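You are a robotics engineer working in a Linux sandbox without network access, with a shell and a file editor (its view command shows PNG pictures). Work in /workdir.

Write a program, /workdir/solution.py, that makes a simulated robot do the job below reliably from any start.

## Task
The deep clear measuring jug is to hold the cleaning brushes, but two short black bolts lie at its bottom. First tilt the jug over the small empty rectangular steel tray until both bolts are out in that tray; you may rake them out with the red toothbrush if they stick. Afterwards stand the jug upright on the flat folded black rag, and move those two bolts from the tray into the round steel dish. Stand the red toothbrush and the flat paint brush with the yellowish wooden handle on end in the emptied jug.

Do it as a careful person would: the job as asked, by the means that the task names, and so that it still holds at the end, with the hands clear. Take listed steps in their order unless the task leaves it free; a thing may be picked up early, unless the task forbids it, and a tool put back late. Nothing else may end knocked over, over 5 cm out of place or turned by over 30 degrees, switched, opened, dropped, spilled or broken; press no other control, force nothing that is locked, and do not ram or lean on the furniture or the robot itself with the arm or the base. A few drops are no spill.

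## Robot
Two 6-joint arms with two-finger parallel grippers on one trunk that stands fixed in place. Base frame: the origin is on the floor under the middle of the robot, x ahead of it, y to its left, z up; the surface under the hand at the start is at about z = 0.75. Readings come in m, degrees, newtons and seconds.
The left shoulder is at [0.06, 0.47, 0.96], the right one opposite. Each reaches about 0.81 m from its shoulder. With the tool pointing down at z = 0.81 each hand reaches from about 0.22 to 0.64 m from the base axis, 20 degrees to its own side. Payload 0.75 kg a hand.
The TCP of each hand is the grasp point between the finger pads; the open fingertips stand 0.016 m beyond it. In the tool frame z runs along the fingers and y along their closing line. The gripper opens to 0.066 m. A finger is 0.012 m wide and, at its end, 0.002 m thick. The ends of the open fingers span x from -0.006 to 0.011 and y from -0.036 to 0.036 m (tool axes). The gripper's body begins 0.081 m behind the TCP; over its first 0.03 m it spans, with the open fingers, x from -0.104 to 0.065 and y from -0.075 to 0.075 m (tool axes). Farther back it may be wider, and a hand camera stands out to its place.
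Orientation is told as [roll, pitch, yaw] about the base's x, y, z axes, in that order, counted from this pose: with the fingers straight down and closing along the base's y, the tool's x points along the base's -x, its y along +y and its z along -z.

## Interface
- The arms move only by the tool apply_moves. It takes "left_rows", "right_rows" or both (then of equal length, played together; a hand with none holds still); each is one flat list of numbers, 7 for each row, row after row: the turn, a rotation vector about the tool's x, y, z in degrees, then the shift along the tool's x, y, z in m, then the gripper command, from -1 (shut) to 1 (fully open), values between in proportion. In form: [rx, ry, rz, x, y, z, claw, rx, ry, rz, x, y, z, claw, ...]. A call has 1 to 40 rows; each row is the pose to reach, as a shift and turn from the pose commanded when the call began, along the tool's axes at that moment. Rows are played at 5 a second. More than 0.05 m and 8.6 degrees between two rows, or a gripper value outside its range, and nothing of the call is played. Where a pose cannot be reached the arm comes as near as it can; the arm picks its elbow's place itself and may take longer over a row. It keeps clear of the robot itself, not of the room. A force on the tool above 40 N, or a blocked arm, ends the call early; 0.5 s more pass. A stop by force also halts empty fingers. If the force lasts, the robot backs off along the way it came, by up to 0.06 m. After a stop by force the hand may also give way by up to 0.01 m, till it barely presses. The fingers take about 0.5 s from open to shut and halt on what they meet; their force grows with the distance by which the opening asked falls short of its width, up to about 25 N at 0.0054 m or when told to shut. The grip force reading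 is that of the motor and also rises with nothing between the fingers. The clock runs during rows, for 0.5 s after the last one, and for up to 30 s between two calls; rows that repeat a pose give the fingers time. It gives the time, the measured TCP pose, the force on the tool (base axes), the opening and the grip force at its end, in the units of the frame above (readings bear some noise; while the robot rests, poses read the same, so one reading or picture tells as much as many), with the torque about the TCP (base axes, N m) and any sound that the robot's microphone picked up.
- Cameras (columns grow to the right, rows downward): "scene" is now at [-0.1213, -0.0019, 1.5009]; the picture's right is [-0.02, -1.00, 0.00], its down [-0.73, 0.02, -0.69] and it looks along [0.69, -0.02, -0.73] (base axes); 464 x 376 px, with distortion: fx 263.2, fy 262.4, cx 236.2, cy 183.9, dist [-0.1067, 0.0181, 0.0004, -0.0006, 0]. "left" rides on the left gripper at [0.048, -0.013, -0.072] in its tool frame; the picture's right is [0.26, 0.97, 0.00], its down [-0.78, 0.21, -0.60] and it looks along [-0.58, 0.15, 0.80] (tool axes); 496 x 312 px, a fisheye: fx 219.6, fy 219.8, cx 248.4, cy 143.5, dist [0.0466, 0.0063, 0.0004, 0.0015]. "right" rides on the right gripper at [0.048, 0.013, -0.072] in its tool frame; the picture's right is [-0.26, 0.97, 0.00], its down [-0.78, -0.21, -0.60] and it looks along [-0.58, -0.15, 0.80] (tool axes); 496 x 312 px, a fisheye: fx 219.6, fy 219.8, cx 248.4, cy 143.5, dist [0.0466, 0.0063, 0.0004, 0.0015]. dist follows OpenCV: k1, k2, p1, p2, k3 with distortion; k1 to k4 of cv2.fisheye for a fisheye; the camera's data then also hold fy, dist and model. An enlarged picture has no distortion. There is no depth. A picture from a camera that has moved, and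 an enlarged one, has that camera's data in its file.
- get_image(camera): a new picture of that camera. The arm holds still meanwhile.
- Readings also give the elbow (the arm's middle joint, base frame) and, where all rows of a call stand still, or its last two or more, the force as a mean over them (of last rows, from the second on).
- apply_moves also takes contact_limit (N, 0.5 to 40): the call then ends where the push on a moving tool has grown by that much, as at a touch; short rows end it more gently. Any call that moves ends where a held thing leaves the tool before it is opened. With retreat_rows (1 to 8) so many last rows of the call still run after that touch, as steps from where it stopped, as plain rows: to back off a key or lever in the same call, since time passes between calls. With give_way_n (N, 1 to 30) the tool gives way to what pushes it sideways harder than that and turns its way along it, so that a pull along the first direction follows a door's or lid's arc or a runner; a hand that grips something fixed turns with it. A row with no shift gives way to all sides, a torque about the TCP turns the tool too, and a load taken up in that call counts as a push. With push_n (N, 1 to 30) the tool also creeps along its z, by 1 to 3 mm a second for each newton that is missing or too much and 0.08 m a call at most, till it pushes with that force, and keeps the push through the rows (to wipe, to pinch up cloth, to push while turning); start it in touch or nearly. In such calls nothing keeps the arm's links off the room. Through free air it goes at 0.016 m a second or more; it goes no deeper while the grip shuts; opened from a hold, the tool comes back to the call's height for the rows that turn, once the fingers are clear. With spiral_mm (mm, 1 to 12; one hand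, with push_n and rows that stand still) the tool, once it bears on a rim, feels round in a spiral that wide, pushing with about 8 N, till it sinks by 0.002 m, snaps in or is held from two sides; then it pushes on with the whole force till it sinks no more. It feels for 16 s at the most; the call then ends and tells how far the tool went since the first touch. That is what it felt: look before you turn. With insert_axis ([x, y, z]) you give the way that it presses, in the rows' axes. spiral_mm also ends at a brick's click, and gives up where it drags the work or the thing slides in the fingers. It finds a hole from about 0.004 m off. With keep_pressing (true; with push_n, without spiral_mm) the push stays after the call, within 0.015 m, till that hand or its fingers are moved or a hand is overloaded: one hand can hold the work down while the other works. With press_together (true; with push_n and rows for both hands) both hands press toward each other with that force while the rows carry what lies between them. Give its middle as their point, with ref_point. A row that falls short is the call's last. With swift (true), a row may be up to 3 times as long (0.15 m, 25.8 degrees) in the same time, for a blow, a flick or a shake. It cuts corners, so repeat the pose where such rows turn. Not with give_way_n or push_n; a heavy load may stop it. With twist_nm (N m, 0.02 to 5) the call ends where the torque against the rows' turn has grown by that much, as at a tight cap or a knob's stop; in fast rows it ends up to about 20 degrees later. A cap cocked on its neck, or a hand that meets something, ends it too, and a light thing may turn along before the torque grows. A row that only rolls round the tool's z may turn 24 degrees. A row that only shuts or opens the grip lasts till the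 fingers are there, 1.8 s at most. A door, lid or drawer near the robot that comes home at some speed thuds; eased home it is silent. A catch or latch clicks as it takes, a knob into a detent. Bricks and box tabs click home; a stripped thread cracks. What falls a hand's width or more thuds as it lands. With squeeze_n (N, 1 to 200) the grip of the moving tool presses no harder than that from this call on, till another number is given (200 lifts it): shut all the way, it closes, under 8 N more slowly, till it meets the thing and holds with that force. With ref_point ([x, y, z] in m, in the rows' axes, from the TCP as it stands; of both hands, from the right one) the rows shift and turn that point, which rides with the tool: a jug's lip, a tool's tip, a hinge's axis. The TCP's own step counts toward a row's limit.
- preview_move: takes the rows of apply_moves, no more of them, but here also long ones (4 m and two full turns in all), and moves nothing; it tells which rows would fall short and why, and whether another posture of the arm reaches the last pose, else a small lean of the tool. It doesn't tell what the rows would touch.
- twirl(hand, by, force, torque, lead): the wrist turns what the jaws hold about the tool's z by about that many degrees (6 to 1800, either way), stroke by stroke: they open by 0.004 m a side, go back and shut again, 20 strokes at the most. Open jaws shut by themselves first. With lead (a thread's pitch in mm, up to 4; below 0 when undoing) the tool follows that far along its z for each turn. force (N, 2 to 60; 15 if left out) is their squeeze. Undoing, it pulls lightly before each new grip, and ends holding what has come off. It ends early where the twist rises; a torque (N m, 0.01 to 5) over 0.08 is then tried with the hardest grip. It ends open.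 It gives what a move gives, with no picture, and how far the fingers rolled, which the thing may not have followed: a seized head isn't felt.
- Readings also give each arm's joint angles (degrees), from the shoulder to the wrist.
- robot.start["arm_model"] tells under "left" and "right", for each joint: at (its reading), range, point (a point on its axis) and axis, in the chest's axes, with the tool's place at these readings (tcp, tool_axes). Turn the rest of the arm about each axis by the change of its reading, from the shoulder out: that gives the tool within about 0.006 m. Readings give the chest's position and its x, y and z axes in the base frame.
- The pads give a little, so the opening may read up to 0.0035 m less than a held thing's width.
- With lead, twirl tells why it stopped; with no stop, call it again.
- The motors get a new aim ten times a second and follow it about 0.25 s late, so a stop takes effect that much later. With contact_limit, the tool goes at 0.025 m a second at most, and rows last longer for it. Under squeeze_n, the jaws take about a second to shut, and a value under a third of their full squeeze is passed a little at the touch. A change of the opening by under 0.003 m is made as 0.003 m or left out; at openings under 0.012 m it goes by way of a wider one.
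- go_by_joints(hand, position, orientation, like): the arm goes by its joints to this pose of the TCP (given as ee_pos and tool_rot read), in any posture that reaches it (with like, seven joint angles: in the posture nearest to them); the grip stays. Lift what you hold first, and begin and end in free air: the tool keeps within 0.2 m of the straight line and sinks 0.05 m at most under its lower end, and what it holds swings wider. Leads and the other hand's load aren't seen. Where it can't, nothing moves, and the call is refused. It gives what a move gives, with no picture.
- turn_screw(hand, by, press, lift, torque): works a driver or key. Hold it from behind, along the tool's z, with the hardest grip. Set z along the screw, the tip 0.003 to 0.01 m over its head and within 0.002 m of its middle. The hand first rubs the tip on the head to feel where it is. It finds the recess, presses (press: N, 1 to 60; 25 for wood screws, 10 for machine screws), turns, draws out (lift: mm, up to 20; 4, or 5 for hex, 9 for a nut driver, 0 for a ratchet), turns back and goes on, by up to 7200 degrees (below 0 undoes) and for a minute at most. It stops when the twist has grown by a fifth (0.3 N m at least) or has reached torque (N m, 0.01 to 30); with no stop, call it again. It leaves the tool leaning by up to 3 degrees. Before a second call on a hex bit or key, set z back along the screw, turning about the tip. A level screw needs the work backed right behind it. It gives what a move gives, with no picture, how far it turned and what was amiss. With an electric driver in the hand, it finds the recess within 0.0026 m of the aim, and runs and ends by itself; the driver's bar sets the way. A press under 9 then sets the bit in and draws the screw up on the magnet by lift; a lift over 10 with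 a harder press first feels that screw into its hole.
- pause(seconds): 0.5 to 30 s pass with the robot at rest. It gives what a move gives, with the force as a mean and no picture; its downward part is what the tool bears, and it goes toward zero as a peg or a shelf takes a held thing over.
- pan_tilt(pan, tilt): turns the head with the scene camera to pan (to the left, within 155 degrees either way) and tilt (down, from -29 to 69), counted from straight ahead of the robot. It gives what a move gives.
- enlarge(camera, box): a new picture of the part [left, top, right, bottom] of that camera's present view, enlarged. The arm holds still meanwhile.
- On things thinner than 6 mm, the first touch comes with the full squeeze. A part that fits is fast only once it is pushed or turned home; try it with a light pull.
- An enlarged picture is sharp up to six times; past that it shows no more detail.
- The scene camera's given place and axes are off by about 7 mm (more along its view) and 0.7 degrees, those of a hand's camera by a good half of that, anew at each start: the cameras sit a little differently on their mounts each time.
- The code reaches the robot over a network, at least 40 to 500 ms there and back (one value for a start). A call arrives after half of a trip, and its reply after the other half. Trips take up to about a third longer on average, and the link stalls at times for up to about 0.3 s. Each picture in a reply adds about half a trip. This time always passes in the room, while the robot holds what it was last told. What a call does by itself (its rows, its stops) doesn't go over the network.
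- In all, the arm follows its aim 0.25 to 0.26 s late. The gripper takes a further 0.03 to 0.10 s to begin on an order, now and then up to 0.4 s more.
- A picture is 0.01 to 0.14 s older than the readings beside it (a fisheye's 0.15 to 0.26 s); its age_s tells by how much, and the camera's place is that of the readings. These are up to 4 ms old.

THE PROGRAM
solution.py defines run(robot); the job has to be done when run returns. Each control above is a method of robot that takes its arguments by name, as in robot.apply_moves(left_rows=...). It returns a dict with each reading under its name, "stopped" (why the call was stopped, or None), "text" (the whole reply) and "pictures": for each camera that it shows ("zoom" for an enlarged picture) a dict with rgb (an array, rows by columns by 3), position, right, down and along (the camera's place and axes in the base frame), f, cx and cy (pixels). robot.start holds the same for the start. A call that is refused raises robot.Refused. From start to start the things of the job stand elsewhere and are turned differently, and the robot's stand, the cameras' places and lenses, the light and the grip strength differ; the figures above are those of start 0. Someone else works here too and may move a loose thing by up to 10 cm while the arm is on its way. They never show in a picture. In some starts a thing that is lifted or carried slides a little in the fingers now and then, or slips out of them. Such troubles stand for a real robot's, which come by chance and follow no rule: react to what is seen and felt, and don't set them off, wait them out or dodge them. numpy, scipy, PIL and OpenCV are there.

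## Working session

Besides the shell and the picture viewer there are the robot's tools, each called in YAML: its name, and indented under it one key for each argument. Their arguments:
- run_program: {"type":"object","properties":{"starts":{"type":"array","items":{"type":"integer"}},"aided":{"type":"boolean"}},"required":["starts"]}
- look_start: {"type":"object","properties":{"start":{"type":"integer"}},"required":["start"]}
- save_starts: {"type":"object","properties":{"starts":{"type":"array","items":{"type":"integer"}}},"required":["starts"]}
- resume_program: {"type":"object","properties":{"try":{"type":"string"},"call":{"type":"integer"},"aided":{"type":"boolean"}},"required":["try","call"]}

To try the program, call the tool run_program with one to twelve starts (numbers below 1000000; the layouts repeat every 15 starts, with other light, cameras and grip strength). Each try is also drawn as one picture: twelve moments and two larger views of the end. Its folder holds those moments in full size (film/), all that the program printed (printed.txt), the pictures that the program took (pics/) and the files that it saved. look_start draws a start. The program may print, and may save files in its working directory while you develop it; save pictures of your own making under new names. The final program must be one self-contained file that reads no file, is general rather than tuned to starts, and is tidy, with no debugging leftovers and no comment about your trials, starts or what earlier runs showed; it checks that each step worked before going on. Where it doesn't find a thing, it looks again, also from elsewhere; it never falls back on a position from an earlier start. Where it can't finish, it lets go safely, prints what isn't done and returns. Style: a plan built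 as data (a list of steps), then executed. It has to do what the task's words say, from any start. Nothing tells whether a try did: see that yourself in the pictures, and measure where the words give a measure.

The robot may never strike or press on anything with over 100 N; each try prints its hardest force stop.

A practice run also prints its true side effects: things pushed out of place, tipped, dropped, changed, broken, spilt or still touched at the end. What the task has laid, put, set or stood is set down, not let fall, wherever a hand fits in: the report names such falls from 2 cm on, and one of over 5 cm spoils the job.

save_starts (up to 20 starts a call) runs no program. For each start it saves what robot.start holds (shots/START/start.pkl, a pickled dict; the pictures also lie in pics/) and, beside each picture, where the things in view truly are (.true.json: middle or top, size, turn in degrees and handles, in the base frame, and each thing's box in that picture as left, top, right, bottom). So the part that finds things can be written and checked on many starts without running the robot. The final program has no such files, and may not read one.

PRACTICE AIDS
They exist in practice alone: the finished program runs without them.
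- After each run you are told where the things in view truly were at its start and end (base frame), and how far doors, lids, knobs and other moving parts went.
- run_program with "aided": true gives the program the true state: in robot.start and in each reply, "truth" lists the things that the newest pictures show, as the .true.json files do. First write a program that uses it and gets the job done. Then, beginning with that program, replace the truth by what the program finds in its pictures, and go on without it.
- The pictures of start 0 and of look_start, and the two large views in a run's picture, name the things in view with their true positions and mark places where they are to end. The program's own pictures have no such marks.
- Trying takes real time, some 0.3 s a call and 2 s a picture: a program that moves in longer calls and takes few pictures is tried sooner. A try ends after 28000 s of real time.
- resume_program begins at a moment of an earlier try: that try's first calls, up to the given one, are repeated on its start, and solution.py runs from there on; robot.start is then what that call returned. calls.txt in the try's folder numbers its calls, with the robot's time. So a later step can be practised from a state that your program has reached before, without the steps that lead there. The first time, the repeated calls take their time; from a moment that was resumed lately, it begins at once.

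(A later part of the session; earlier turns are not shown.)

```bash
cd /workdir && cat src/30_arm.py src/40_calibration.py src/50_rig.py
```

```text
# ---------------------------------------------------------------- arms

JOINTS = [0, 1, 3, 4, 5, 6]                 # the readings that belong to real joints
FULL_OPENING = 0.066
CRUISE = TABLE + 0.19                       # above this height a hand clears all things


class Linkage:
    """Kinematics of one arm: a waist, two links in a plane and a ball wrist."""

    def __init__(self, model, chest):
        point = np.array(model["point"], float)
        self.sense = float(np.sign(model["axis"][0][2]))
        self.shoulder = np.array(chest) + point[1]
        upper = point[3] - point[1]
        self.upper = np.linalg.norm(upper)
        self.fore = np.linalg.norm(point[5] - point[3])
        self.hand = np.linalg.norm(np.array(model["tcp"]) - point[5])
        outward = upper @ heading(self.sense * model["at"][0])
        self.kink = math.degrees(math.atan2(outward, upper[2])) - model["at"][1]
        self.low, self.high = np.array(model["range"], float)[JOINTS].T

    def joints_at(self, q):
        """Elbow, wrist and the pose of the tool."""
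        plane = about_z(self.sense * q[0])
        elbow = self.shoulder + self.upper * (plane @ about_y(q[1] + self.kink))[:, 2]
        fore = plane @ about_y(q[1] + q[2])
        wrist = elbow + self.fore * fore[:, 2]
        R = fore @ about_z(self.sense * q[3]) @ about_y(q[4]) @ about_z(self.sense * q[5])
        return elbow, wrist, Pose(wrist + self.hand * R[:, 2], R)

    def forward(self, q):
        return self.joints_at(q)[2]

    def place_wrist(self, wrist):
        """The first three joints; out of reach, the elbow is straight."""
        x, y, z = (wrist - self.shoulder).T
        cosine = (x * x + y * y + z * z - self.upper ** 2 - self.fore ** 2) / (2 * self.upper * self.fore)
        bend = np.arccos(np.clip(cosine, -1, 1))
        lift = np.arctan2(np.hypot(x, y), z) - np.arctan2(self.fore * np.sin(bend), self.upper + self.fore * np.cos(bend))
        return np.degrees([self.sense * np.arctan2(y, x), lift, bend]).T + [0, -self.kink, self.kink]

    def inverse(self, pose):
        """Joint angles with the wrist bent downward."""
        axes = pose.R.reshape(-1, 3, 3)
        q = self.place_wrist(pose.p.reshape(-1, 3) - self.hand * axes[..., 2])
        fore = Rotation.from_euler("ZY", np.c_[self.sense * q[:, 0], q[:, 1] + q[:, 2]], degrees=True).as_matrix()
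        M = np.swapaxes(fore, 1, 2) @ axes
        wrist = np.degrees([self.sense * np.arctan2(M[:, 1, 2], M[:, 0, 2]), np.arccos(np.clip(M[:, 2, 2], -1, 1)),
                            self.sense * np.arctan2(M[:, 2, 1], -M[:, 2, 0])])
        return np.c_[q, wrist.T].reshape(*pose.p.shape[:-1], 6)


class Arm:
    """Moves one arm in calibrated coordinates and keeps track of what it was told."""

    def __init__(self, rig, name):
        self.rig, self.name = rig, name
        self.links = Linkage(rig.reading["arm_model"][name], rig.reading["chest position"])
        self.errors = np.zeros(15)          # joint zeros, base place, camera place, camera turn
        self.claw = 1.0
        self.told, self.way = self.resting_order()

    @property
    def read_pose(self):
        reading = self.rig.reading
        R = Rotation.from_euler("xyz", reading[self.name + "_tool_rot"], degrees=True).as_matrix()
        return Pose(reading[self.name + "_ee_pos"], R @ aim(0))

    @property
    def angles(self):
        return np.array(self.rig.reading[self.name + "_joint angles"], float)[JOINTS]

    @property
    def opening(self):
        return self.rig.reading[self.name + "_gripper_width"]

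    @property
    def pose(self):
        return self.corrected(self.angles, self.read_pose, self.errors)

    def corrected(self, angles, read, errors):
        """Where the tool really is at these readings."""
        change = self.links.forward(angles + errors[:6]) @ self.links.forward(angles).inverse()
        return (change @ read).shifted(errors[6:9] * 1e-3)

    def camera_pose(self, angles, read, given, errors):
        """Where the hand camera really is, from the pose given with its picture."""
        mount = read.inverse() @ given
        mount = Pose(mount.p + errors[9:12] * 1e-3, turn(errors[12:15]) @ mount.R)
        return self.corrected(angles, read, errors) @ mount

    def solve(self, pose):
        """Joint readings at which the tool really has this pose."""
        return self.links.inverse(pose.shifted(-self.errors[6:9] * 1e-3)) - self.errors[:6]

    def slack(self, chains):
        """Degrees left to a joint's limit or to a straight joint along chains of poses; below zero if out of reach."""
        q, links = self.solve(chains), self.links
        left = np.minimum(q - links.low, links.high - q)
        left[..., 2] = np.minimum(left[..., 2], 2 * (q[..., 2] - links.kink - 14))
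        left[..., 4] = np.minimum(left[..., 4], q[..., 4] - 15)
        jumps = np.abs(np.diff(q, axis=-2)).max((-1, -2), initial=0)
        return np.where(jumps > 60, -90.0, left.min((-1, -2)))

    def angles_for(self, pose):
        q = self.solve(pose)
        if q[2] + self.errors[2] < self.links.kink + 3:
            raise Trouble(f"the {self.name} hand cannot reach {pose.p.round(2)}")
        return q

    def forearm(self, pose):
        """Points on the middle line of the forearm with the tool at this pose."""
        elbow, wrist, _ = self.links.joints_at(self.links.inverse(pose))
        return np.linspace(wrist, elbow, 12)

    def lead(self, q, way):
        """Degrees by which the order has to be ahead of the soft joints, for their load and for their friction."""
        _, wrist, tool = self.links.joints_at(q)
        lever = span((wrist + tool.p) / 2, self.links.shoulder) - 0.45
        friction = np.array([0.11, 0.92 + 1.4 * lever, 0.35, 0.08, 0.16, 0.14])
        return [0, -1.2 - 2.8 * lever, -0.4, 0, 0, 0] + way * friction

    def resting_order(self):
        """The order that holds a resting arm where it is, and the way in which each joint last turned."""
        q, way = self.links.inverse(self.read_pose), np.array([0, 0.45, 0.45, 0, 0, 0])
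        return self.links.forward(q + self.lead(q, way)), way

    def play(self, orders):
        """Sends poses as rows. Raises Trouble if the robot stops on the way."""
        for first in range(0, len(orders), 40):
            part = orders[first:first + 40]
            back = self.told.inverse()
            rows = [[*turn_vector((back @ o).R), *(back @ o).p, self.claw] for o in part]
            reply = self.rig.call("apply_moves", **{self.name + "_rows": np.ravel(rows).tolist()})
            self.told = part[-1]
            if reply["stopped"]:
                self.told, self.way = self.resting_order()
                raise Trouble(f"the {self.name} arm was stopped: {reply['stopped']}")
            if self.told.gap(self.read_pose)[0] > 0.055:
                raise Trouble(f"the {self.name} arm is held back")

    def run_through(self, orders, speed, spin):
        """Plays a chain of poses at so many m and degrees a row, with a soft start and end."""
        chain = [self.told, *orders]
        gaps = np.array([a.gap(b) for a, b in zip(chain, chain[1:])])
        marks = np.r_[0.0, np.cumsum(np.maximum(gaps[:, 0] / speed, gaps[:, 1] / spin) + 1e-6)]
        count = int(marks[-1] + 2) if marks[-1] > 1 else 1
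        steps = np.minimum(1.0, 0.5 * np.minimum(np.arange(count) + 1, count - np.arange(count)))
        rows = []
        for mark in np.cumsum(steps) * marks[-1] / steps.sum():
            k = min(np.searchsorted(marks, mark), len(chain) - 1)
            rows.append(chain[k - 1].toward(chain[k], (mark - marks[k - 1]) / (marks[k] - marks[k - 1])))
        self.play(rows + rows[-1:])

    def follow(self, poses, speed=0.03, spin=7.0, trim=0.0):
        """Moves the tool through the poses. A joint's slack is taken up before it turns round."""
        joints, orders = [self.angles_for(pose) for pose in in_steps([self.pose, *poses])], []
        for ends in zip(joints, joints[1:]):
            self.way = np.clip(self.way + (ends[1] - ends[0]) / 0.06, -1, 1)
            orders += [self.links.forward(q + self.lead(q, self.way) + trim) for q in ends]
        self.run_through(orders, speed, spin)

    def nudge(self, target, speed=0.012):
        """A short, exact move: the lag that the joints show now is allowed for."""
        q = self.solve(self.pose)
        lag = self.links.inverse(self.told) - q - self.lead(q, self.way)
        self.follow([target], speed, 5.0, np.clip(lag, -2.5, 2.5))

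    def settle(self, target, within=0.0015, tries=4):
        """Nudges the tool until it rests at the target."""
        for _ in range(tries):
            distance, angle = self.pose.gap(target)
            if distance < within and angle < 1.2:
                break
            self.nudge(target)

    def lifted(self, pose, floor, outline):
        """The pose raised until the outline is over the floor, and drawn in as far as reach demands."""
        pose = pose.raised(max(0.0, floor - pose(outline)[:, 2].min()))
        way = pose.p - self.links.hand * pose.R[:, 2] - self.links.shoulder - self.errors[6:9] * 1e-3
        room = math.sqrt(max((0.99 * (self.links.upper + self.links.fore)) ** 2 - way[2] ** 2, 0.0))
        return pose.shifted(min(0.0, room - math.hypot(*way[:2])) * heading(bearing(way)))

    def route(self, target, floor, outline):
        """Poses that lead up over the floor, across by turning each wrist joint evenly, and down to the target."""
        links, ends = self.links, [self.lifted(pose, floor, outline) for pose in (self.pose, target)]
        start, end = (self.angles_for(pose) for pose in ends)
        first, last = links.joints_at(start)[1], links.joints_at(end)[1]
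        across = []
        for share in np.linspace(0, 1, 25):
            wrist, q = first + share * (last - first), start + share * (end - start)
            for _ in range(4):
                q[:3] = links.place_wrist(wrist)
                pose = links.forward(q + self.errors[:6]).shifted(self.errors[6:9] * 1e-3)
                wrist = wrist + UP * max(0.0, floor - pose(outline)[:, 2].min())
            across.append(pose)
        return [*across, target]

    def travel(self, target):
        """Takes the empty hand to the target, over all things."""
        self.follow(self.route(target, CRUISE, hand_outline(self.opening)), 0.045, 8.0)

    def set_opening(self, width):
        last, self.claw = self.claw, float(np.clip(2 * width / FULL_OPENING - 1, -1, 1))
        if self.claw != last:
            self.play([self.told] * 3)


# ---------------------------------------------------------------- calibration

Shot = namedtuple("Shot", "arm angles read view")
SCENE_SPREAD = np.array([6, 6, 7, 0.5, 0.5, 0.5])
ARM_SPREAD = np.array([0.5, 0.5, 0.5, 2.5, 2.5, 3.0, 4, 4, 4, 4, 4, 4, 0.3, 0.3, 0.3])
GRAIN_GRID = Grid(BENCH, 0.0015)


def fingertip_edges(opening):
    """Points on the outline of both fingertips, and the outline's direction, in tool axes."""
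    points, directions = [], []
    for side in (-1, 1):
        near, far = np.array([[0.0094, side * opening / 2, 0.016], [-0.0011, side * opening / 2, 0.016]])
        for start, way, shares in ((near, [0.15, side * 0.6, -1], np.linspace(0.003, 0.02, 8)),
                                   (near, far - near, np.linspace(0.2, 0.8, 8)),
                                   (far, [-0.18, 0, -1], np.linspace(0.003, 0.025, 8))):
            points += [start + share * np.array(way) for share in shares]
            directions += [unit(way)] * len(shares)
    return np.array(points), np.array(directions)


def image_normals(view, points, directions):
    pixels = view.project(points)
    along = unit(view.project(points + 1e-4 * directions) - pixels)
    return pixels, np.stack([-along[..., 1], along[..., 0]], -1)


def find_camera_shift(shots, opening):
    """How far the hand camera sits off its given place, in mm, judged by the fingertips in its view."""
    grey = blur(np.percentile([s.view.log_grey for s in shots], 80, axis=0).astype(np.float32), 0.7)
    view = View(shots[0].view.picture, shots[0].read.inverse() @ shots[0].view.pose)
    points, directions = fingertip_edges(opening)

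    def steps(shifts, offsets):
        pixels, normals = image_normals(view, points - 1e-3 * shifts[:, None], directions)
        there = pixels[:, :, None] + offsets[:, None] * normals[:, :, None]
        ahead, behind = (pick_pixels(grey, (there + s * normals[:, :, None]).reshape(len(shifts), -1, 2))
                         for s in (1.0, -1.0))
        return pixels, normals, np.abs(ahead - behind).reshape(there.shape[:3])

    trials = np.array(list(itertools.product(np.arange(-14, 14.1), np.arange(-14, 14.1), np.arange(-15, 16, 1.5))))
    shift = trials[np.minimum(steps(trials, np.zeros(1))[2], 0.4).sum((1, 2)).argmax()]
    offsets = np.arange(-3, 3.01, 0.1)
    for _ in range(2):
        pixels, normals, strength = (a[0] for a in steps(shift[None], offsets))
        edge = pixels + offsets[strength.argmax(1), None] * normals
        shift = least_squares(lambda s: ((view.project(points - 1e-3 * s) - edge) * normals).sum(1),
                              shift, loss="soft_l1", f_scale=0.5).x
    return shift


def bench_grain(view):
    """The fine mottle of the bare bench as seen from above, with strong edges left out."""
    grid = GRAIN_GRID
    grey, known = view.flatten(view.log_grey, grid, TABLE)
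    way = grid.points(TABLE) - view.pose.p
    known &= (way ** 2).sum(2) / (view.pose.p[2] - TABLE) < 0.0045 * view.focal[0]
    known &= grey > np.log(45.0)
    mask = known.astype(np.float32)
    rough = np.abs(blur_within(grey, mask, 1.2) - blur_within(grey, mask, 4)) > 0.06
    edges = cv2.morphologyEx(rough.astype(np.uint8) & known, cv2.MORPH_OPEN, np.ones((2, 2), np.uint8))
    mask *= 1 - cv2.dilate(edges, disc(3))
    grain = blur_within(grey, mask, 1.2) - blur_within(grey, mask, 4)
    return grain / np.sqrt(blur_within(grain * grain, mask, 4) + 0.004 ** 2) * mask, mask


def grain_map(views):
    total, weight = 0.0, 1e-6
    for view in views:
        grain, mask = bench_grain(view)
        total, weight = total + grain * mask, weight + mask
    return (total / weight).astype(np.float32)


def match_grain(bench, view, reach):
    """Pairs of a ray of the view, in camera axes, and the point of the bench map that it shows."""
    half = 14
    grain, mask = bench_grain(view)
    cover = cv2.blur(mask, (2 * half + 1, 2 * half + 1))
    edge, pairs = half + reach, []
    for i, j in itertools.product(*(range(edge, n - edge, 11) for n in grain.shape)):
        if cover[i, j] < 0.7:
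            continue
        fit = cv2.matchTemplate(bench[i - edge:i + edge + 1, j - edge:j + edge + 1],
                                grain[i - half:i + half + 1, j - half:j + half + 1], cv2.TM_CCOEFF_NORMED)
        _, best, _, (b, a) = cv2.minMaxLoc(fit)
        if best > 0.45 and 0 < a < 2 * reach and 0 < b < 2 * reach:
            da = (fit[a + 1, b] - fit[a - 1, b]) / (4 * best - 2 * (fit[a + 1, b] + fit[a - 1, b]) + 1e-9)
            db = (fit[a, b + 1] - fit[a, b - 1]) / (4 * best - 2 * (fit[a, b + 1] + fit[a, b - 1]) + 1e-9)
            pairs.append([i, j, i + a + da - reach, j + b + db - reach])
    pairs = np.array(pairs).reshape(-1, 4)
    seen, mapped = (np.c_[GRAIN_GRID.place(*pairs[:, k:k + 2].T), np.full(len(pairs), TABLE)] for k in (0, 2))
    return (seen - view.pose.p) @ view.pose.R, mapped


def adjusted(pose, change):
    """A pose shifted by three mm values and turned by three degree values."""
    return Pose(pose.p + change[:3] * 1e-3, turn(change[3:6]) @ pose.R)


def agreeing_pairs(pose, rays, mapped):
    """Keeps the largest set of pairs that one small correction of the camera pose explains."""
    def misses(change):
        camera = adjusted(pose, change)
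        return (meet_level(camera.p, rays @ camera.R.T) - mapped)[:, :2] * 1e3

    if len(rays) < 15:
        return rays[:0], mapped[:0]
    spread = np.array([15, 15, 15, 3, 3, 4.0])
    first = misses(np.zeros(6))
    slope = np.stack([(misses(0.01 * axis) - first) / 0.01 for axis in np.eye(6)], -1)
    chance, guesses = np.random.default_rng(0), []
    for _ in range(600):
        three = chance.choice(len(rays), 3, replace=False)
        guesses.append(np.linalg.lstsq(np.r_[slope[three].reshape(6, 6), np.diag(1 / spread)],
                                       np.r_[-first[three].ravel(), np.zeros(6)], rcond=None)[0])
    change = max(guesses, key=lambda g: np.exp(-((first + slope @ g) ** 2).sum(1) / 10).sum())
    for limit in (6.0, 3.5, 2.5):
        good = np.linalg.norm(misses(change), axis=1) < limit
        change = least_squares(lambda c: np.r_[misses(c)[good].ravel(), c / spread], change).x
    good &= good.sum() >= 15
    return rays[good], mapped[good]


def calibrate(scene_views, shots, camera_shifts):
    """Errors of the head camera and of each arm that make all pictures of the bench agree.

    Returns them with the number of pairs in each shot that they explain.
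    """
    bench, eye = grain_map(scene_views), scene_views[0].pose
    blocks = {name: slice(6 + 15 * k, 21 + 15 * k) for k, name in enumerate(HANDS)}
    spread, expected = np.r_[SCENE_SPREAD, ARM_SPREAD, ARM_SPREAD], np.zeros(36)
    for name, shift in camera_shifts.items():
        expected[blocks[name]][9:12], spread[blocks[name]][9:12] = shift, 0.7

    def camera(shot, x):
        return shot.arm.camera_pose(shot.angles, shot.read, shot.view.pose, x[blocks[shot.arm.name]])

    def on_map(shot, x):
        return eye @ adjusted(eye, x[:6]).inverse() @ camera(shot, x)

    def misses(shot, rays, mapped, x):
        hand, head = camera(shot, x), adjusted(eye, x[:6])
        there = meet_level(head.p, (mapped - eye.p) @ eye.R @ head.R.T)
        return (meet_level(hand.p, rays @ hand.R.T) - there)[:, :2] * 1e3

    def cost(x, pairs, softness):
        parts = [(x - expected) / spread]
        for shot, (rays, mapped) in zip(shots, pairs):
            miss = misses(shot, rays, mapped, x)
            damped = miss / np.sqrt(1 + (miss ** 2).sum(1, keepdims=True) / softness ** 2)
            parts.append(damped.ravel() * 4 / math.sqrt(len(rays) + 30))
        return np.concatenate(parts)

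    x = expected.copy()
    for reach in (40, 10, 6):
        views = [View(shot.view.picture, on_map(shot, x)) for shot in shots]
        pairs = [agreeing_pairs(view.pose, *match_grain(bench, view, reach)) for view in views]
        for softness in (30.0, 6.0, 2.0) if reach > 10 else (2.0,):
            x = least_squares(cost, x, args=(pairs, softness), x_scale=spread, ftol=1e-5).x
    support = [int((np.linalg.norm(misses(shot, *pair, x), axis=1) < 3.0).sum()) for shot, pair in zip(shots, pairs)]
    return x[:6], {name: x[block] for name, block in blocks.items()}, support


# ---------------------------------------------------------------- the robot as a whole

JOINT_BOX = 0.04 * np.array(list(itertools.product((-1, 1), repeat=3)))


class Rig:
    """Both arms and the three cameras, in one calibrated frame."""

    def __init__(self, robot):
        self.robot = robot
        self.reading = dict(robot.start)
        self.arms = {name: Arm(self, name) for name in HANDS}
        self.head_error = np.zeros(6)
        self.wide = {name: View(robot.start["pictures"][name]) for name in ("scene", *HANDS)}
        self.mounts = {name: self.arms[name].read_pose.inverse() @ self.wide[name].pose for name in HANDS}

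    def call(self, control, **arguments):
        try:
            reply = getattr(self.robot, control)(**arguments)
        except self.robot.Refused as refusal:
            raise Trouble(f"{control} was refused: {refusal}") from refusal
        self.reading.update(reply)
        return reply

    def picture(self, camera, box=None):
        if box is None:
            return self.call("get_image", camera=camera)["pictures"][camera]
        return self.call("enlarge", camera=camera, box=box)["pictures"]["zoom"]

    def eye(self, camera, given=None):
        """The calibrated pose of a camera."""
        if camera == "scene":
            return adjusted(given or self.wide[camera].pose, self.head_error)
        arm = self.arms[camera]
        return arm.camera_pose(arm.angles, arm.read_pose, arm.read_pose @ self.mounts[camera], arm.errors)

    def look(self, camera, points=None):
        """A calibrated view: the whole picture, or an enlargement that holds the points."""
        box = None
        if points is not None:
            box = View(self.wide[camera].picture, self.eye(camera)).box(points)
        if box and camera != "scene" and max(box[2] - box[0], box[3] - box[1]) > 280:
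            box = None
        view = View(self.picture(camera, box), self.eye(camera))
        for arm in self.arms.values():
            parts = [arm.pose(part) for part in hand_parts(arm.opening)]
            if camera == "scene":
                joints = [arm.links.shoulder, *arm.links.joints_at(arm.angles)[:2]]
                parts += [np.r_[a + JOINT_BOX, b + JOINT_BOX] for a, b in zip(joints, joints[1:])]
            for part in parts if camera == "scene" else parts[:2] * (camera == arm.name):
                view.hide(part)
        return view

    def park(self, name):
        """Takes an empty hand to its own side, out of the head camera's way."""
        arm = self.arms[name]
        rest = Pose(arm.links.shoulder + [0.2, -0.16 * arm.links.sense, 0.14], aim(-35 * arm.links.sense))
        if arm.pose.gap(rest)[0] > 0.03:
            arm.travel(rest)

    def survey(self):
        """Enlarged head views that together cover the bench."""
        x0, x1, y0, y1 = BENCH
        xs, ys = (x0, 0.5, x1), np.linspace(y0, y1, 4)
        return [self.look("scene", [[x, y, TABLE] for x in xs[i:i + 2] for y in ys[j:j + 2]])
                for i in range(2) for j in range(3)]

    def calibration_shots(self, name, stations):
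        arm, shots = self.arms[name], []
        sense = arm.links.sense
        for x, y, z, azimuth, lean in stations:
            arm.travel(Pose([x, y * sense, z], aim(azimuth * sense, lean)))
            self.call("pause", seconds=0.5)
            shots.append(Shot(arm, arm.angles, arm.read_pose, View(self.picture(name))))
        self.park(name)
        return shots

    def calibrate(self):
        """Measures the errors of arms and cameras. Returns the survey in the calibrated frame."""
        self.call("pan_tilt", pan=0.0, tilt=55.0)
        for name in HANDS:
            self.park(name)
        self.wide["scene"] = View(self.picture("scene"))
        views, shots = self.survey(), []
        for stations in CALIBRATION_STATIONS:
            for name in HANDS:
                shots += self.calibration_shots(name, stations)
            shifts = {name: find_camera_shift([s for s in shots if s.arm.name == name], arm.opening)
                      for name, arm in self.arms.items()}
            head_error, errors, support = calibrate(views, shots, shifts)
            if all(sum(n >= 30 for n, s in zip(support, shots) if s.arm.name == name) >= 3 for name in HANDS):
                self.head_error = head_error
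                for name, arm in self.arms.items():
                    arm.errors = errors[name]
                return [View(view.picture, self.eye("scene")) for view in views]
        raise Trouble("the hand cameras do not recognise the bench")


# x, y, z, azimuth and lean of the right hand; mirrored for the left. The second set is a reserve.
CALIBRATION_STATIONS = (
    ((0.52, -0.30, 0.97, 30, 5), (0.42, -0.20, 0.97, 100, 10), (0.30, -0.05, 0.97, 20, 0),
     (0.36, -0.12, 0.98, 170, -15), (0.33, -0.22, 0.97, 60, -20)),
    ((0.45, -0.10, 0.98, 40, 0), (0.55, -0.40, 0.98, 70, 0), (0.30, -0.15, 0.97, 0, 0),
     (0.40, -0.25, 0.98, 130, 0)))
```

```bash
cd /workdir && cat src/60_planning.py
```

```text
# ---------------------------------------------------------------- grasps and ways

# the tool's pose in the thing's own axes, the opening, and how far the hand comes along its fingers
Grasp = namedtuple("Grasp", "pose opening stroke cost")
Hold = namedtuple("Hold", "arm name grasp")
# for each way a thing's poses from the approach to the aim, and whether it rests there without the hand
Ways = namedtuple("Ways", "poses cost rests", defaults=[True])
HOVER = 0.045                               # a hand looks once more from this far off its aim
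TIGHT, ROOMY = 0.003, 0.010                 # the least clearance, and the one beyond which more is of no use


def fingertips_at(point, axes):
    return Pose(point - axes @ TIP, axes)


def backed(pose, by):
    """A tool pose drawn back along the fingers."""
    return pose.shifted(-by * pose.R[..., 2])


def resting_grasp(x, axes, opening, cost):
    """A grasp of a flat thing at x along it, with the fingers down on what it lies on."""
    pose = fingertips_at([x, 0.0, 0.0], axes)
    lowest = pose(np.concatenate(hand_parts(opening)[:2]))[:, 2].min()
    return Grasp(pose.raised(-lowest - 0.001), opening, HOVER, cost)


def jug_grasps():
    """Grips of the handle from either side, with one finger between it and the wall."""
    for azimuth, (lean, roll, z, cost) in itertools.product((-90, 90), ((75, 0, 0.097, 0), (82, 0, 0.104, 0.1), (65, 180, 0.097, 0.4))):
        axes = aim(azimuth, lean, roll)
        yield Grasp(fingertips_at([-0.0955, 0.0, z] + 0.011 * axes[:, 2], axes), 0.031, 0.075, cost)


def brush_grasps(name):
    """Grasps near the end of the handle and, only to shift a brush, nearer to its middle."""
    for lean, sideways in itertools.product((40, 47, 30), (0, -10, 10)):
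        cost = abs(lean - 40) / 50 + abs(sideways) / 15
        yield resting_grasp(BRUSHES[name][0] + 0.021, turn([sideways, 0, 0]) @ aim(0, lean), 0.032, cost)
    for x, lean, sideways, roll in itertools.product((-0.04, -0.015), (0, -20, 20), (0, -10, 10), (0, 180)):
        yield resting_grasp(x, turn([sideways, 0, 0]) @ aim(0, lean, roll), 0.03, 2 + abs(sideways) / 15)


def bolt_grasps():
    for askew, opening, cost in ((0, 0.028, 0), (0, 0.02, 0.3), (25, 0.028, 0.5), (-25, 0.028, 0.5), (90, 0.036, 0.8)):
        for lean, roll in itertools.product((0, -20, 20, -35, 35), (0, 180)):
            yield resting_grasp(0.0, aim(askew, lean, roll), opening, cost + abs(lean) / 60)


GRASPS = {"jug": list(jug_grasps()), "bolt": list(bolt_grasps()), **{name: list(brush_grasps(name)) for name in BRUSHES}}


def from_above(aims, height=HOVER):
    """Ways straight down to aims, given as pairs of a pose and a cost."""
    poses, costs = zip(*aims)
    lifts = stacked([lying(0, 0, 0, z) for z in np.linspace(height, 0, int(height / 0.03) + 2)])
    return Ways(lifts @ stacked(poses)[:, None], np.array(costs))


def pouring_ways(tray, most):
    """Ways to tip the jug over its spout by so many degrees, the lip low over the tray."""
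    def tipped(azimuth, tilt):
        axes = about_z(azimuth) @ about_y(tilt)
        height = np.interp(tilt, (0, 25, 60, 90, 110), (0.205, 0.18, 0.12, 0.05, 0.03))
        return Pose(tray.p - 0.055 * heading(azimuth) + height * UP - axes @ JUG_LIP, axes)

    azimuths = np.arange(0, 360, 10)
    return Ways(stacked([stacked([tipped(a, tilt) for tilt in np.linspace(0, most, 11)]) for a in azimuths]),
                0.5 * np.abs(np.sin(np.radians(azimuths - tray.yaw))), rests=False)


def rag_ways(rag):
    """Ways to stand the jug on the middle of the rag's wide part."""
    return from_above((lying(*rag(RAG_MIDDLE)[:2], yaw, TABLE + FLOORS["rag"][1]), 0) for yaw in range(0, 360, 10))


def basin_ways(name, basin):
    """Ways to bring a bolt down to the floor of the dish or the tray; the higher ones are a last resort."""
    floor, spots = basin.p + FLOORS[name][1] * UP, [*ring(0.018, 8), (0.0, 0.0)]
    return from_above(((Pose(floor + [*spot, gap + abs(pitch) / 6000], about_z(yaw) @ about_y(pitch)), cost + abs(pitch) / 200)
                       for gap, cost in ((0.003, 0.0), (0.008, 0.3), (0.025, 2.0)) for spot in spots
                       for yaw, pitch in itertools.product(range(0, 360, 20), range(-54, 55, 6))), 0.05)


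def standing(name, foot, toward, lean, facing):
    """The pose of a brush on its bristles, leaning toward one azimuth and with its upper side to another."""
    axes = turn(lean * heading(toward + 90)) @ about_z(facing) @ about_y(90)
    return Pose(foot - axes @ [BRUSHES[name][1], 0.0, 0.0045], axes)


def jug_ways(jug, name):
    """Ways to lower a brush into the jug until its bristles nearly touch the floor."""
    def aims():
        for gap, facing, turned in itertools.product((0.003, 0.012), range(0, 360, 15), range(0, 360, 45)):
            for lean, shift, cost in ((9, 0.019, 0.0), (12, 0.008, 0.3), (0, 0.02, 0.3)):
                foot = jug.p + (JUG_FLOOR + gap) * UP + shift * heading(facing + turned)
                yield standing(name, foot, facing + turned, lean, facing), cost + 40 * gap

    return from_above(aims(), JUG_HEIGHT + 0.02)


def spare_ways(name, home, room):
    """Ways to set a thing aside on the bare strip of the bench from the jug's first place to the front."""
    spots = [lying(home[0] - back, home[1] + aside, yaw) for back in (0.0, 0.05, 0.1) for aside in (0.0, -0.05, 0.05)
             for yaw in range(0, 360, 20)]
    return from_above((spot, 1 - room.clearance(spot(SOLIDS[name][::5]), 0.04) / 0.04) for spot in spots)


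def bare(hold):
    return hand_outline(hold.grasp.opening)


def carried(hold):
    """The hand and what it holds, in tool axes."""
    load = SOLIDS[hold.name]
    return np.r_[bare(hold), hold.grasp.pose.inverse()(load[::len(load) // 600 + 1])]


def comfort(arm, chains):
    """Up to one for chains of tool poses that keep the joints off their limits."""
    slack = arm.slack(chains)
    return np.where(slack > 4, np.minimum(slack, 20) / 20, -np.inf)


def freedom(arm, poses, outline, room, wanted):
    """Up to one for a chain of tool poses, reached from above, with room all round; minus infinity if less than wanted."""
    clear = ROOMY
    for pose in (*poses[::-1], poses[0].raised(0.05), poses[0].raised(0.1)):
        clear = min(clear, room.clearance(pose(outline), ROOMY), pose(HAND_CORNERS)[:, 2].min() - TABLE - 0.006)
        if clear < max(TIGHT, wanted * ROOMY):
            return -np.inf
    forearms = np.r_[arm.forearm(poses[0]), arm.forearm(poses[-1])]
    return clear / ROOMY if room.clearance(forearms, 0.06) > 0.045 else -np.inf


def legs(hold, ways, shape):
    """The tool's chains on the ways, and those of the open hand at their ends, each with the outline that moves."""
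    chains = ways.poses @ hold.grasp.pose
    strokes = stacked([lying(0, 0, 0, -share * hold.grasp.stroke) for share in (1.0, 0.5, 0.0)])
    return [(chains, shape(hold))] + [(chains[:, -1:] @ strokes, bare(hold))] * ways.rests


def best_way(holds, ways, room, least=-np.inf, shape=carried):
    """The way that suits all the holds best, and its merit; None if no way has more merit than the least."""
    moves, chosen = [(hold.arm, legs(hold, ways, shape)) for hold in holds], None
    hopes = sum(1 + np.min([comfort(arm, chains) for chains, _ in parts], 0) for arm, parts in moves) - ways.cost
    for k in np.argsort(-hopes):
        merit = hopes[k]
        if merit <= least + 0.02:
            break
        for arm, parts in moves:
            free = 1.0
            for chains, outline in parts:
                if merit + free - 1 > least:
                    free = min(free, freedom(arm, chains[k], outline, room, least - merit + 1))
            merit += free - 1
        if merit > least:
            least, chosen = merit, ways.poses[k]
    return chosen, least


def rated_holds(arms, name, ways, room, least=-np.inf, shape=carried):
    """The holds with which a thing can go one of the ways, each after its merit, the best one first."""
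    rated = []
    for arm, grasp in itertools.product(arms, GRASPS[name]):
        hold = Hold(arm, name, grasp)
        way, merit = best_way([hold], ways, room, least + grasp.cost, shape)
        if way is not None:
            rated.append((merit - grasp.cost, hold))
    return sorted(rated, key=lambda pair: -pair[0])


def best_hold(starts, ways, room):
    """Of rated holds, the one that best goes one of the ways, or None, and the merit of both parts."""
    least, chosen = 0.0, None
    for merit, hold in starts:
        way, finish = best_way([hold], ways, room, least - merit)
        if way is not None:
            least, chosen = merit + finish, hold
    return chosen, least


def best_detour(starts, finishes, spare, room):
    """Of rated holds, one with which to set a thing aside so that another can finish, and the way; or None."""
    least, chosen = -np.inf, None
    for (merit, hold), (finish, second) in itertools.product(starts[:8], finishes[:8]):
        way, between = best_way([hold, second], spare, room, max(least - merit - finish, 2.0))
        if way is not None:
            least, chosen = merit + between + finish, (hold, way)
    return chosen
```

```bash
cd /workdir && cat src/70_job.py src/80_plan.py
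```

```text
# ---------------------------------------------------------------- skills

LOW = TABLE + 0.075                         # a load is carried at this height where nothing tall is near
STRAY = 0.12                                # a thing is sought this far round its last place
THINGS = ("tray", "dish", "rag", "jug", *BRUSHES)


def surroundings(points, margin):
    """The corners of a box round the points, wider by the margin."""
    low, high = points.min(0) - [margin, margin, 0], points.max(0) + [margin, margin, 0]
    return np.array(list(itertools.product(*zip(low, high))))


class Job:
    """What is known of the bench, and what the robot can do on it."""

    def __init__(self, robot):
        self.rig = Rig(robot)
        self.arms = list(self.rig.arms.values())
        self.things = {}                    # the last known pose of each thing
        self.bolts = {}                     # the bolts last seen in each place
        self.stood = set()                  # the brushes that stand in the jug
        self.hold = None
        self.home = None                    # where the jug was found
        self.first_sight = None
        self.pours = 0

    # ---- seeing

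    def views_of(self, points, arm=None):
        return [self.rig.look(camera, points) for camera in ["scene"] + ([arm.name] if arm else [])]

    def rest_height(self, name, point):
        for below in ("tray", "dish", "rag"):
            if below != name and below in self.things and rests_on(below, self.things[below], point):
                return TABLE + FLOORS[below][1]
        return TABLE

    def spot(self, views, name, grid, z=TABLE):
        """Seeks a thing in the views and notes its pose. Tells whether it was found."""
        kind, last = KINDS[name], self.things.get(name)
        pose, score = search(views, name, grid, z)[0]
        height = self.rest_height(name, pose.p)
        if height != z:
            pose, score = search(views, name, Grid.around(pose.p, 0.015, grid.step), height, count=1)[0]
        score = max(score, best_view(views, kind.probes, pose))
        if score >= kind.enough:
            self.things[name] = pose
        return score >= kind.enough or (last and span(pose.p, last.p) < 0.01 and score > 0.6 * kind.enough)

    def sight(self, name, arm=None):
        """Finds a thing again near its last place."""
        last = self.things[name]
        views = self.views_of(surroundings(last(SOLIDS[name]), 0.06), arm)
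        if not self.spot(views, name, Grid.around(last.p, STRAY, KINDS[name].step), last.p[2]):
            raise Trouble(f"the {name} is no longer seen in its place")

    def peek(self, points, ray=-UP):
        """A view of the points from a hand camera that looks at them as nearly along the ray as it can."""
        axes = np.array([aim(azimuth, slant, spin) for slant in (0, 15, 30, 45) for azimuth in range(0, 360, 30)
                         for spin in range(0, 360, 20)])
        rays, axes = axes[..., 2], axes @ about_y(42)
        lowest = (axes @ hand_outline(FULL_OPENING)[::7].T)[:, 2].min(1)
        options = []
        for arm in self.arms:
            camera = axes @ self.rig.mounts[arm.name].p
            distances = (CRUISE - points[:, 2].mean() + camera[:, 2] - lowest) / -rays[:, 2]
            poses = Pose(points.mean(0) - distances[:, None] * rays - camera, axes)
            merits = 3 * rays @ ray + 0.3 * comfort(arm, poses[:, None]) + 0.05 * axes[:, :, 2] @ arm.pose.R[:, 2]
            options.append((merits.max(), arm, poses[merits.argmax()]))
        _, arm, pose = max(options, key=lambda option: option[0])
        self.use(arm)
        arm.set_opening(FULL_OPENING)
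        arm.travel(pose)
        return self.rig.look(arm.name, points)

    def seek(self, name, overview):
        """Finds a thing anywhere on the bench: in the head's overview, else with the hand cameras."""
        grid = Grid(BENCH, KINDS[name].step)
        if self.spot([overview], name, grid):
            return
        for x, y in itertools.product((0.3, 0.55), (-0.1, -0.35, 0.2)):
            point = np.array([x, y, TABLE])
            if self.spot([self.peek(surroundings(point[None], 0.2))], name, Grid.around(point, 0.18, grid.step)):
                return
        raise Trouble(f"the {name} cannot be found")

    def take_stock(self, views):
        overview = mosaic(views)
        for name in THINGS:
            last = self.things.get(name)
            if name not in self.stood and not (last and self.spot([overview], name, Grid.around(last.p, STRAY, KINDS[name].step))):
                self.seek(name, overview)
        return overview

    def count_bolts(self, place, expected):
        """Counts the bolts in the tray or the dish; looks from a second side if they are not as many as expected."""
        self.use()
        self.sight(place)
        pose, (outline, floor) = self.things[place], FLOORS[place]
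        corners = pose(np.c_[np.array(outline) * 1e-3, np.zeros(len(outline))])
        grid = Grid.around(pose.p, np.abs(corners - pose.p).max(), KINDS["bolt"].step)
        views = self.views_of(surroundings(corners, 0.015))
        for ray in (-UP, aim(0, 30)[:, 2]):
            views.append(self.peek(surroundings(corners, 0.01), ray))
            self.bolts[place] = find_bolts(views, grid, pose.p[2] + floor, rests_on(place, pose, grid.points(0)))[:2]
            if len(self.bolts[place]) == expected:
                break
        return len(self.bolts[place])

    def sight_bolt(self, arm):
        """Finds the bolt that is to be taken again, keeping the sense of its axis."""
        last = self.things["bolt"]
        views = self.views_of(surroundings(last.p[None], 0.05), arm)
        found = find_bolts(views, Grid.around(last.p, 0.02, KINDS["bolt"].step), last.p[2], True)
        if not found:
            raise Trouble("the bolt is no longer seen in its place")
        pose = min(found, key=lambda bolt: span(bolt.p, last.p))
        self.things["bolt"] = pose @ lying(0, 0, 180 * (pose.gap(last)[1] > 90), 0)

    def room(self, without):
        others = [(name, pose) for name, pose in self.things.items() if name != without]
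        return Room(others + [("bolt", pose) for poses in self.bolts.values() for pose in poses])

    # ---- handling

    def use(self, arm=None):
        """Parks the arms, except for the one that is to work."""
        for other in self.arms:
            if other is not arm:
                self.rig.park(other.name)

    def holding(self):
        return self.hold is not None and self.hold.arm.opening > 0.0015

    def check_hold(self):
        """Makes sure that the thing is in the fingers, and notes how it sits there."""
        arm, name, grasp = self.hold
        if not self.holding():
            raise Trouble(f"the {name} is not in the fingers")
        if name == "bolt":
            return
        inverse, kind = grasp.pose.inverse(), KINDS[name]
        views = self.views_of(surroundings((arm.pose @ inverse)(SOLIDS[name]), 0.02), arm)
        model = kind.probes._replace(points=inverse(kind.probes.points))
        seat, _ = refine(views, model, arm.pose, (0.005, 0.001, 0.005), (1.5, 8, 1.5), TIP, 4000)
        if best_view(views, model, seat) >= kind.enough:
            self.hold = Hold(arm, name, grasp._replace(pose=grasp.pose @ seat.inverse() @ arm.pose))

    def lift_off(self):
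        """Lifts what was grasped; first a little to the side if it lies under or against something."""
        arm, outline, room = self.hold.arm, carried(self.hold), self.room(self.hold.name)
        start = arm.pose.raised(0.005)

        def clearance(aside):
            return min(room.clearance(start.shifted(aside + h * UP)(outline), 0.005) for h in (0, 0.012, 0.024, 0.036))

        aside = max([np.zeros(3)] + [0.015 * heading(azimuth) for azimuth in range(0, 360, 30)], key=clearance)
        if aside.any():
            arm.settle(start.shifted(aside), 0.003, 2)
        arm.follow([start.shifted(aside).raised(HOVER)], 0.015)

    def take(self, hold):
        arm, name, grasp = hold
        planned = self.things[name]
        self.use(arm)
        arm.set_opening(grasp.opening)
        arm.travel(backed(planned @ grasp.pose, grasp.stroke))
        self.sight_bolt(arm) if name == "bolt" else self.sight(name, arm)
        distance, angle = planned.gap(self.things[name])
        if distance > 0.01 or angle > 15:
            raise Trouble(f"the {name} has moved")
        target = self.things[name] @ grasp.pose
        arm.settle(backed(target, 0.9 * grasp.stroke), 0.003)
        arm.settle(backed(target, 0.35 * grasp.stroke))
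        arm.settle(target, tries=2)
        arm.set_opening(0.0)
        self.hold = Hold(arm, name, grasp._replace(pose=self.things[name].inverse() @ arm.pose))
        if not self.holding():
            raise Trouble(f"the fingers missed the {name}")
        self.lift_off()
        self.check_hold()

    def carry(self, target):
        """Takes the laden hand to the target, low unless the jug is in the way."""
        arm, outline = self.hold.arm, carried(self.hold)
        route = arm.route(target, LOW, outline)
        tall = Room([(name, self.things[name]) for name in ("jug", *self.stood) if self.hold.name != "jug"])
        if any(tall.clearance(np.r_[pose(outline), arm.forearm(pose)], 0.06) < 0.05 for pose in route):
            route = arm.route(target, CRUISE, outline)
        arm.follow(route)

    def bring(self, ways_of, goal=None):
        """Carries the held thing to the start of the best way, looks again and returns the tool's poses on it."""
        for trip in range(5):
            arm, name, grasp = self.hold
            ways = ways_of()
            turns = Rotation.from_matrix((ways.poses[:, 0] @ grasp.pose).R @ arm.pose.R.T).magnitude()
            moves = np.linalg.norm((ways.poses[:, 0] @ grasp.pose).p - arm.pose.p, axis=1)
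            ways = ways._replace(cost=ways.cost + (0.1 * turns if trip == 0 else turns + 5 * moves))
            way = best_way([self.hold], ways, self.room(name))[0]
            if way is None:
                raise Trouble(f"the hand finds no way with the {name}")
            poses = way @ grasp.pose
            distance, angle = arm.pose.gap(poses[0])
            if trip > 0 and distance < 0.035 and angle < 20:
                return poses
            self.carry(poses[0])
            self.check_hold()
            if goal:
                self.sight(goal, arm)
        raise Trouble(f"the way with the {self.hold.name} keeps changing")

    def put(self, ways_of, goal=None):
        """Sets the held thing down at the end of the best way, lets go and draws back."""
        poses = self.bring(ways_of, goal)
        arm, name, grasp = self.hold
        arm.settle(poses[0], 0.003)
        arm.settle(poses[-1].raised(0.012), 0.002)
        arm.settle(poses[-1], tries=3)
        if not self.holding():
            raise Trouble(f"the {name} has slipped out")
        self.things[name] = arm.pose @ grasp.pose.inverse()
        self.release()

    def release(self):
        """Opens the fingers and draws them back."""
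        (arm, _, grasp), self.hold = self.hold, None
        arm.set_opening(grasp.opening)
        arm.settle(backed(arm.pose, grasp.stroke), 0.01, 2)

    def spare(self, name):
        return spare_ways(name, self.home, self.room(name))

    def detour(self, starts, ways, least):
        """One of the rated holds, and the way to a spot from where the thing can go one of the ways; or None."""
        name = starts[0][1].name
        room = self.room(name)
        return best_detour(starts, rated_holds(self.arms, name, ways, room, least), self.spare(name), room)

    def put_aside(self, way):
        name = self.hold.name
        self.put(lambda: from_above((way[-1] @ lying(0, 0, yaw, 0), abs(yaw) / 20) for yaw in (0, -10, 10, -20, 20)))
        self.things[name] = lying(*self.things[name].p[:2], self.things[name].yaw)

    def fetch(self, name, ways):
        """Takes a thing so that it can go one of the ways, if need be after moving it to a better place."""
        for may_shift in (True, False):
            room = self.room(name)
            starts = rated_holds(self.arms, name, from_above([(self.things[name], 0.0)]), room, shape=bare)
            if not starts:
                raise Trouble(f"no hand can take the {name} where it lies")
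            hold, merit = best_hold(starts, ways, room)
            detour = may_shift and merit < 2.3 and self.detour(starts, ways, merit - 1.0)
            if not detour:
                break
            self.take(detour[0])
            self.put_aside(detour[1])
        if not hold:
            raise Trouble(f"no hand can take the {name} where it has to go")
        self.take(hold)

    def let_go(self):
        """Sets down what is still held, and takes both hands out of the way."""
        if self.holding():
            name = self.hold.name
            self.check_hold()
            self.put(lambda: basin_ways("tray", self.things["tray"]) if name == "bolt" else self.spare(name))
        if self.hold:
            self.release()
        self.use()

    def recover(self):
        self.let_go()
        self.things.pop("bolt", None)
        self.take_stock(self.rig.survey())

    # ---- the steps of the job

    def get_bearings(self):
        self.first_sight = self.take_stock(self.rig.calibrate())
        self.home = self.things["jug"].p

    def has_bearings(self):
        return self.home is not None

    def pour(self):
        most = min(125 + 12 * self.pours, 150)

        def ways():
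            return pouring_ways(self.things["tray"], most)

        self.bolts.pop("jug", None)
        self.fetch("jug", ways())
        poses, arm = self.bring(ways, "tray"), self.hold.arm
        steep = int(10 * 85 / most) + 1
        arm.follow(list(poses[:steep]), 0.025, 6.0)
        arm.follow(list(poses[steep:]), 0.012, 2.0)
        self.pours += 1
        arm.follow(list(poses[::-1].raised(0.02)), 0.025, 7.0)
        self.check_hold()
        detour = self.detour([(0.0, self.hold)], rag_ways(self.things["rag"]), 0.0)
        if detour:
            self.put_aside(detour[1])
        self.let_go()

    def bolts_are_out(self):
        return self.pours > 0 and self.count_bolts("tray", 2) == 2

    def stand_jug(self):
        def ways():
            return rag_ways(self.things["rag"])

        self.fetch("jug", ways())
        self.put(ways, "rag")

    def jug_is_on_rag(self):
        self.use()
        self.sight("rag")
        self.sight("jug")
        return span(self.things["jug"].p, self.things["rag"](RAG_MIDDLE)) < 0.02

    def move_bolt(self):
        def ways():
            return basin_ways("dish", self.things["dish"])

        if not self.bolts["tray"]:
            raise Trouble("no bolt is seen in the tray")
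        self.things["bolt"] = self.bolts["tray"].pop(0)
        self.fetch("bolt", ways())
        self.put(ways, "dish")
        del self.things["bolt"]

    def bolts_are_in_dish(self, count):
        return self.count_bolts("tray", len(self.bolts["tray"])) <= 2 - count <= 2 and self.count_bolts("dish", count) >= count

    def stand_brush(self, name):
        def ways():
            return jug_ways(self.things["jug"], name)

        self.use()
        self.sight(name)
        self.fetch(name, ways())
        self.put(ways, "jug")
        self.stood.add(name)

    def brush_stands(self, name):
        if name not in self.stood:
            return False
        self.use()
        self.sight("jug")
        jug = self.things["jug"]
        around = surroundings(jug(SOLIDS["jug"]), 0.02)
        for azimuth in (None, 0, 90, -90):
            view = self.rig.look("scene", around) if azimuth is None else self.peek(around, aim(azimuth, 45)[:, 2])
            pose, score = find_standing(view, name, jug)
            if score >= KINDS[name].enough:
                self.things[name] = pose
                return True
        self.stood.remove(name)
        raise Trouble(f"the {name} is not seen standing in the jug")


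# ---------------------------------------------------------------- the plan

# what is to be achieved, the skill that does it, the check that it holds, and whether it must hold at the end
Step = namedtuple("Step", "words do done lasting")
PLAN = [
    Step("calibrate and find all things", Job.get_bearings, Job.has_bearings, False),
    Step("tilt the jug over the tray until both bolts lie in the tray", Job.pour, Job.bolts_are_out, False),
    Step("stand the jug upright on the rag", Job.stand_jug, Job.jug_is_on_rag, True),
    Step("move one bolt into the dish", Job.move_bolt, lambda job: job.bolts_are_in_dish(1), False),
    Step("move the other bolt into the dish", Job.move_bolt, lambda job: job.bolts_are_in_dish(2), True),
    *(Step(f"stand the {name} in the jug", functools.partial(Job.stand_brush, name=name),
           functools.partial(Job.brush_stands, name=name), True) for name in BRUSHES)]
TRIES = 5


def achieve(job, step):
    """Works on a step until its check holds or the tries are spent."""
    troubled = False
    for tried in range(TRIES + 1):
        try:
            if troubled:
                job.recover()
            troubled = False
            if step.done(job):
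                return True
            if tried < TRIES:
                step.do(job)
        except Trouble as trouble:
            print(f"While trying to {step.words}: {trouble}.")
            troubled = True
    return False


def run(robot):
    job = Job(robot)
    steps = PLAN + [step for step in PLAN if step.lasting]
    undone = list(itertools.dropwhile(lambda step: achieve(job, step), steps))
    try:
        job.let_go()
    except Trouble as trouble:
        print(f"The hands could not be cleared: {trouble}.")
    print("Not done: " + "; ".join(dict.fromkeys(step.words for step in undone)) if undone else "The job is done.")
```

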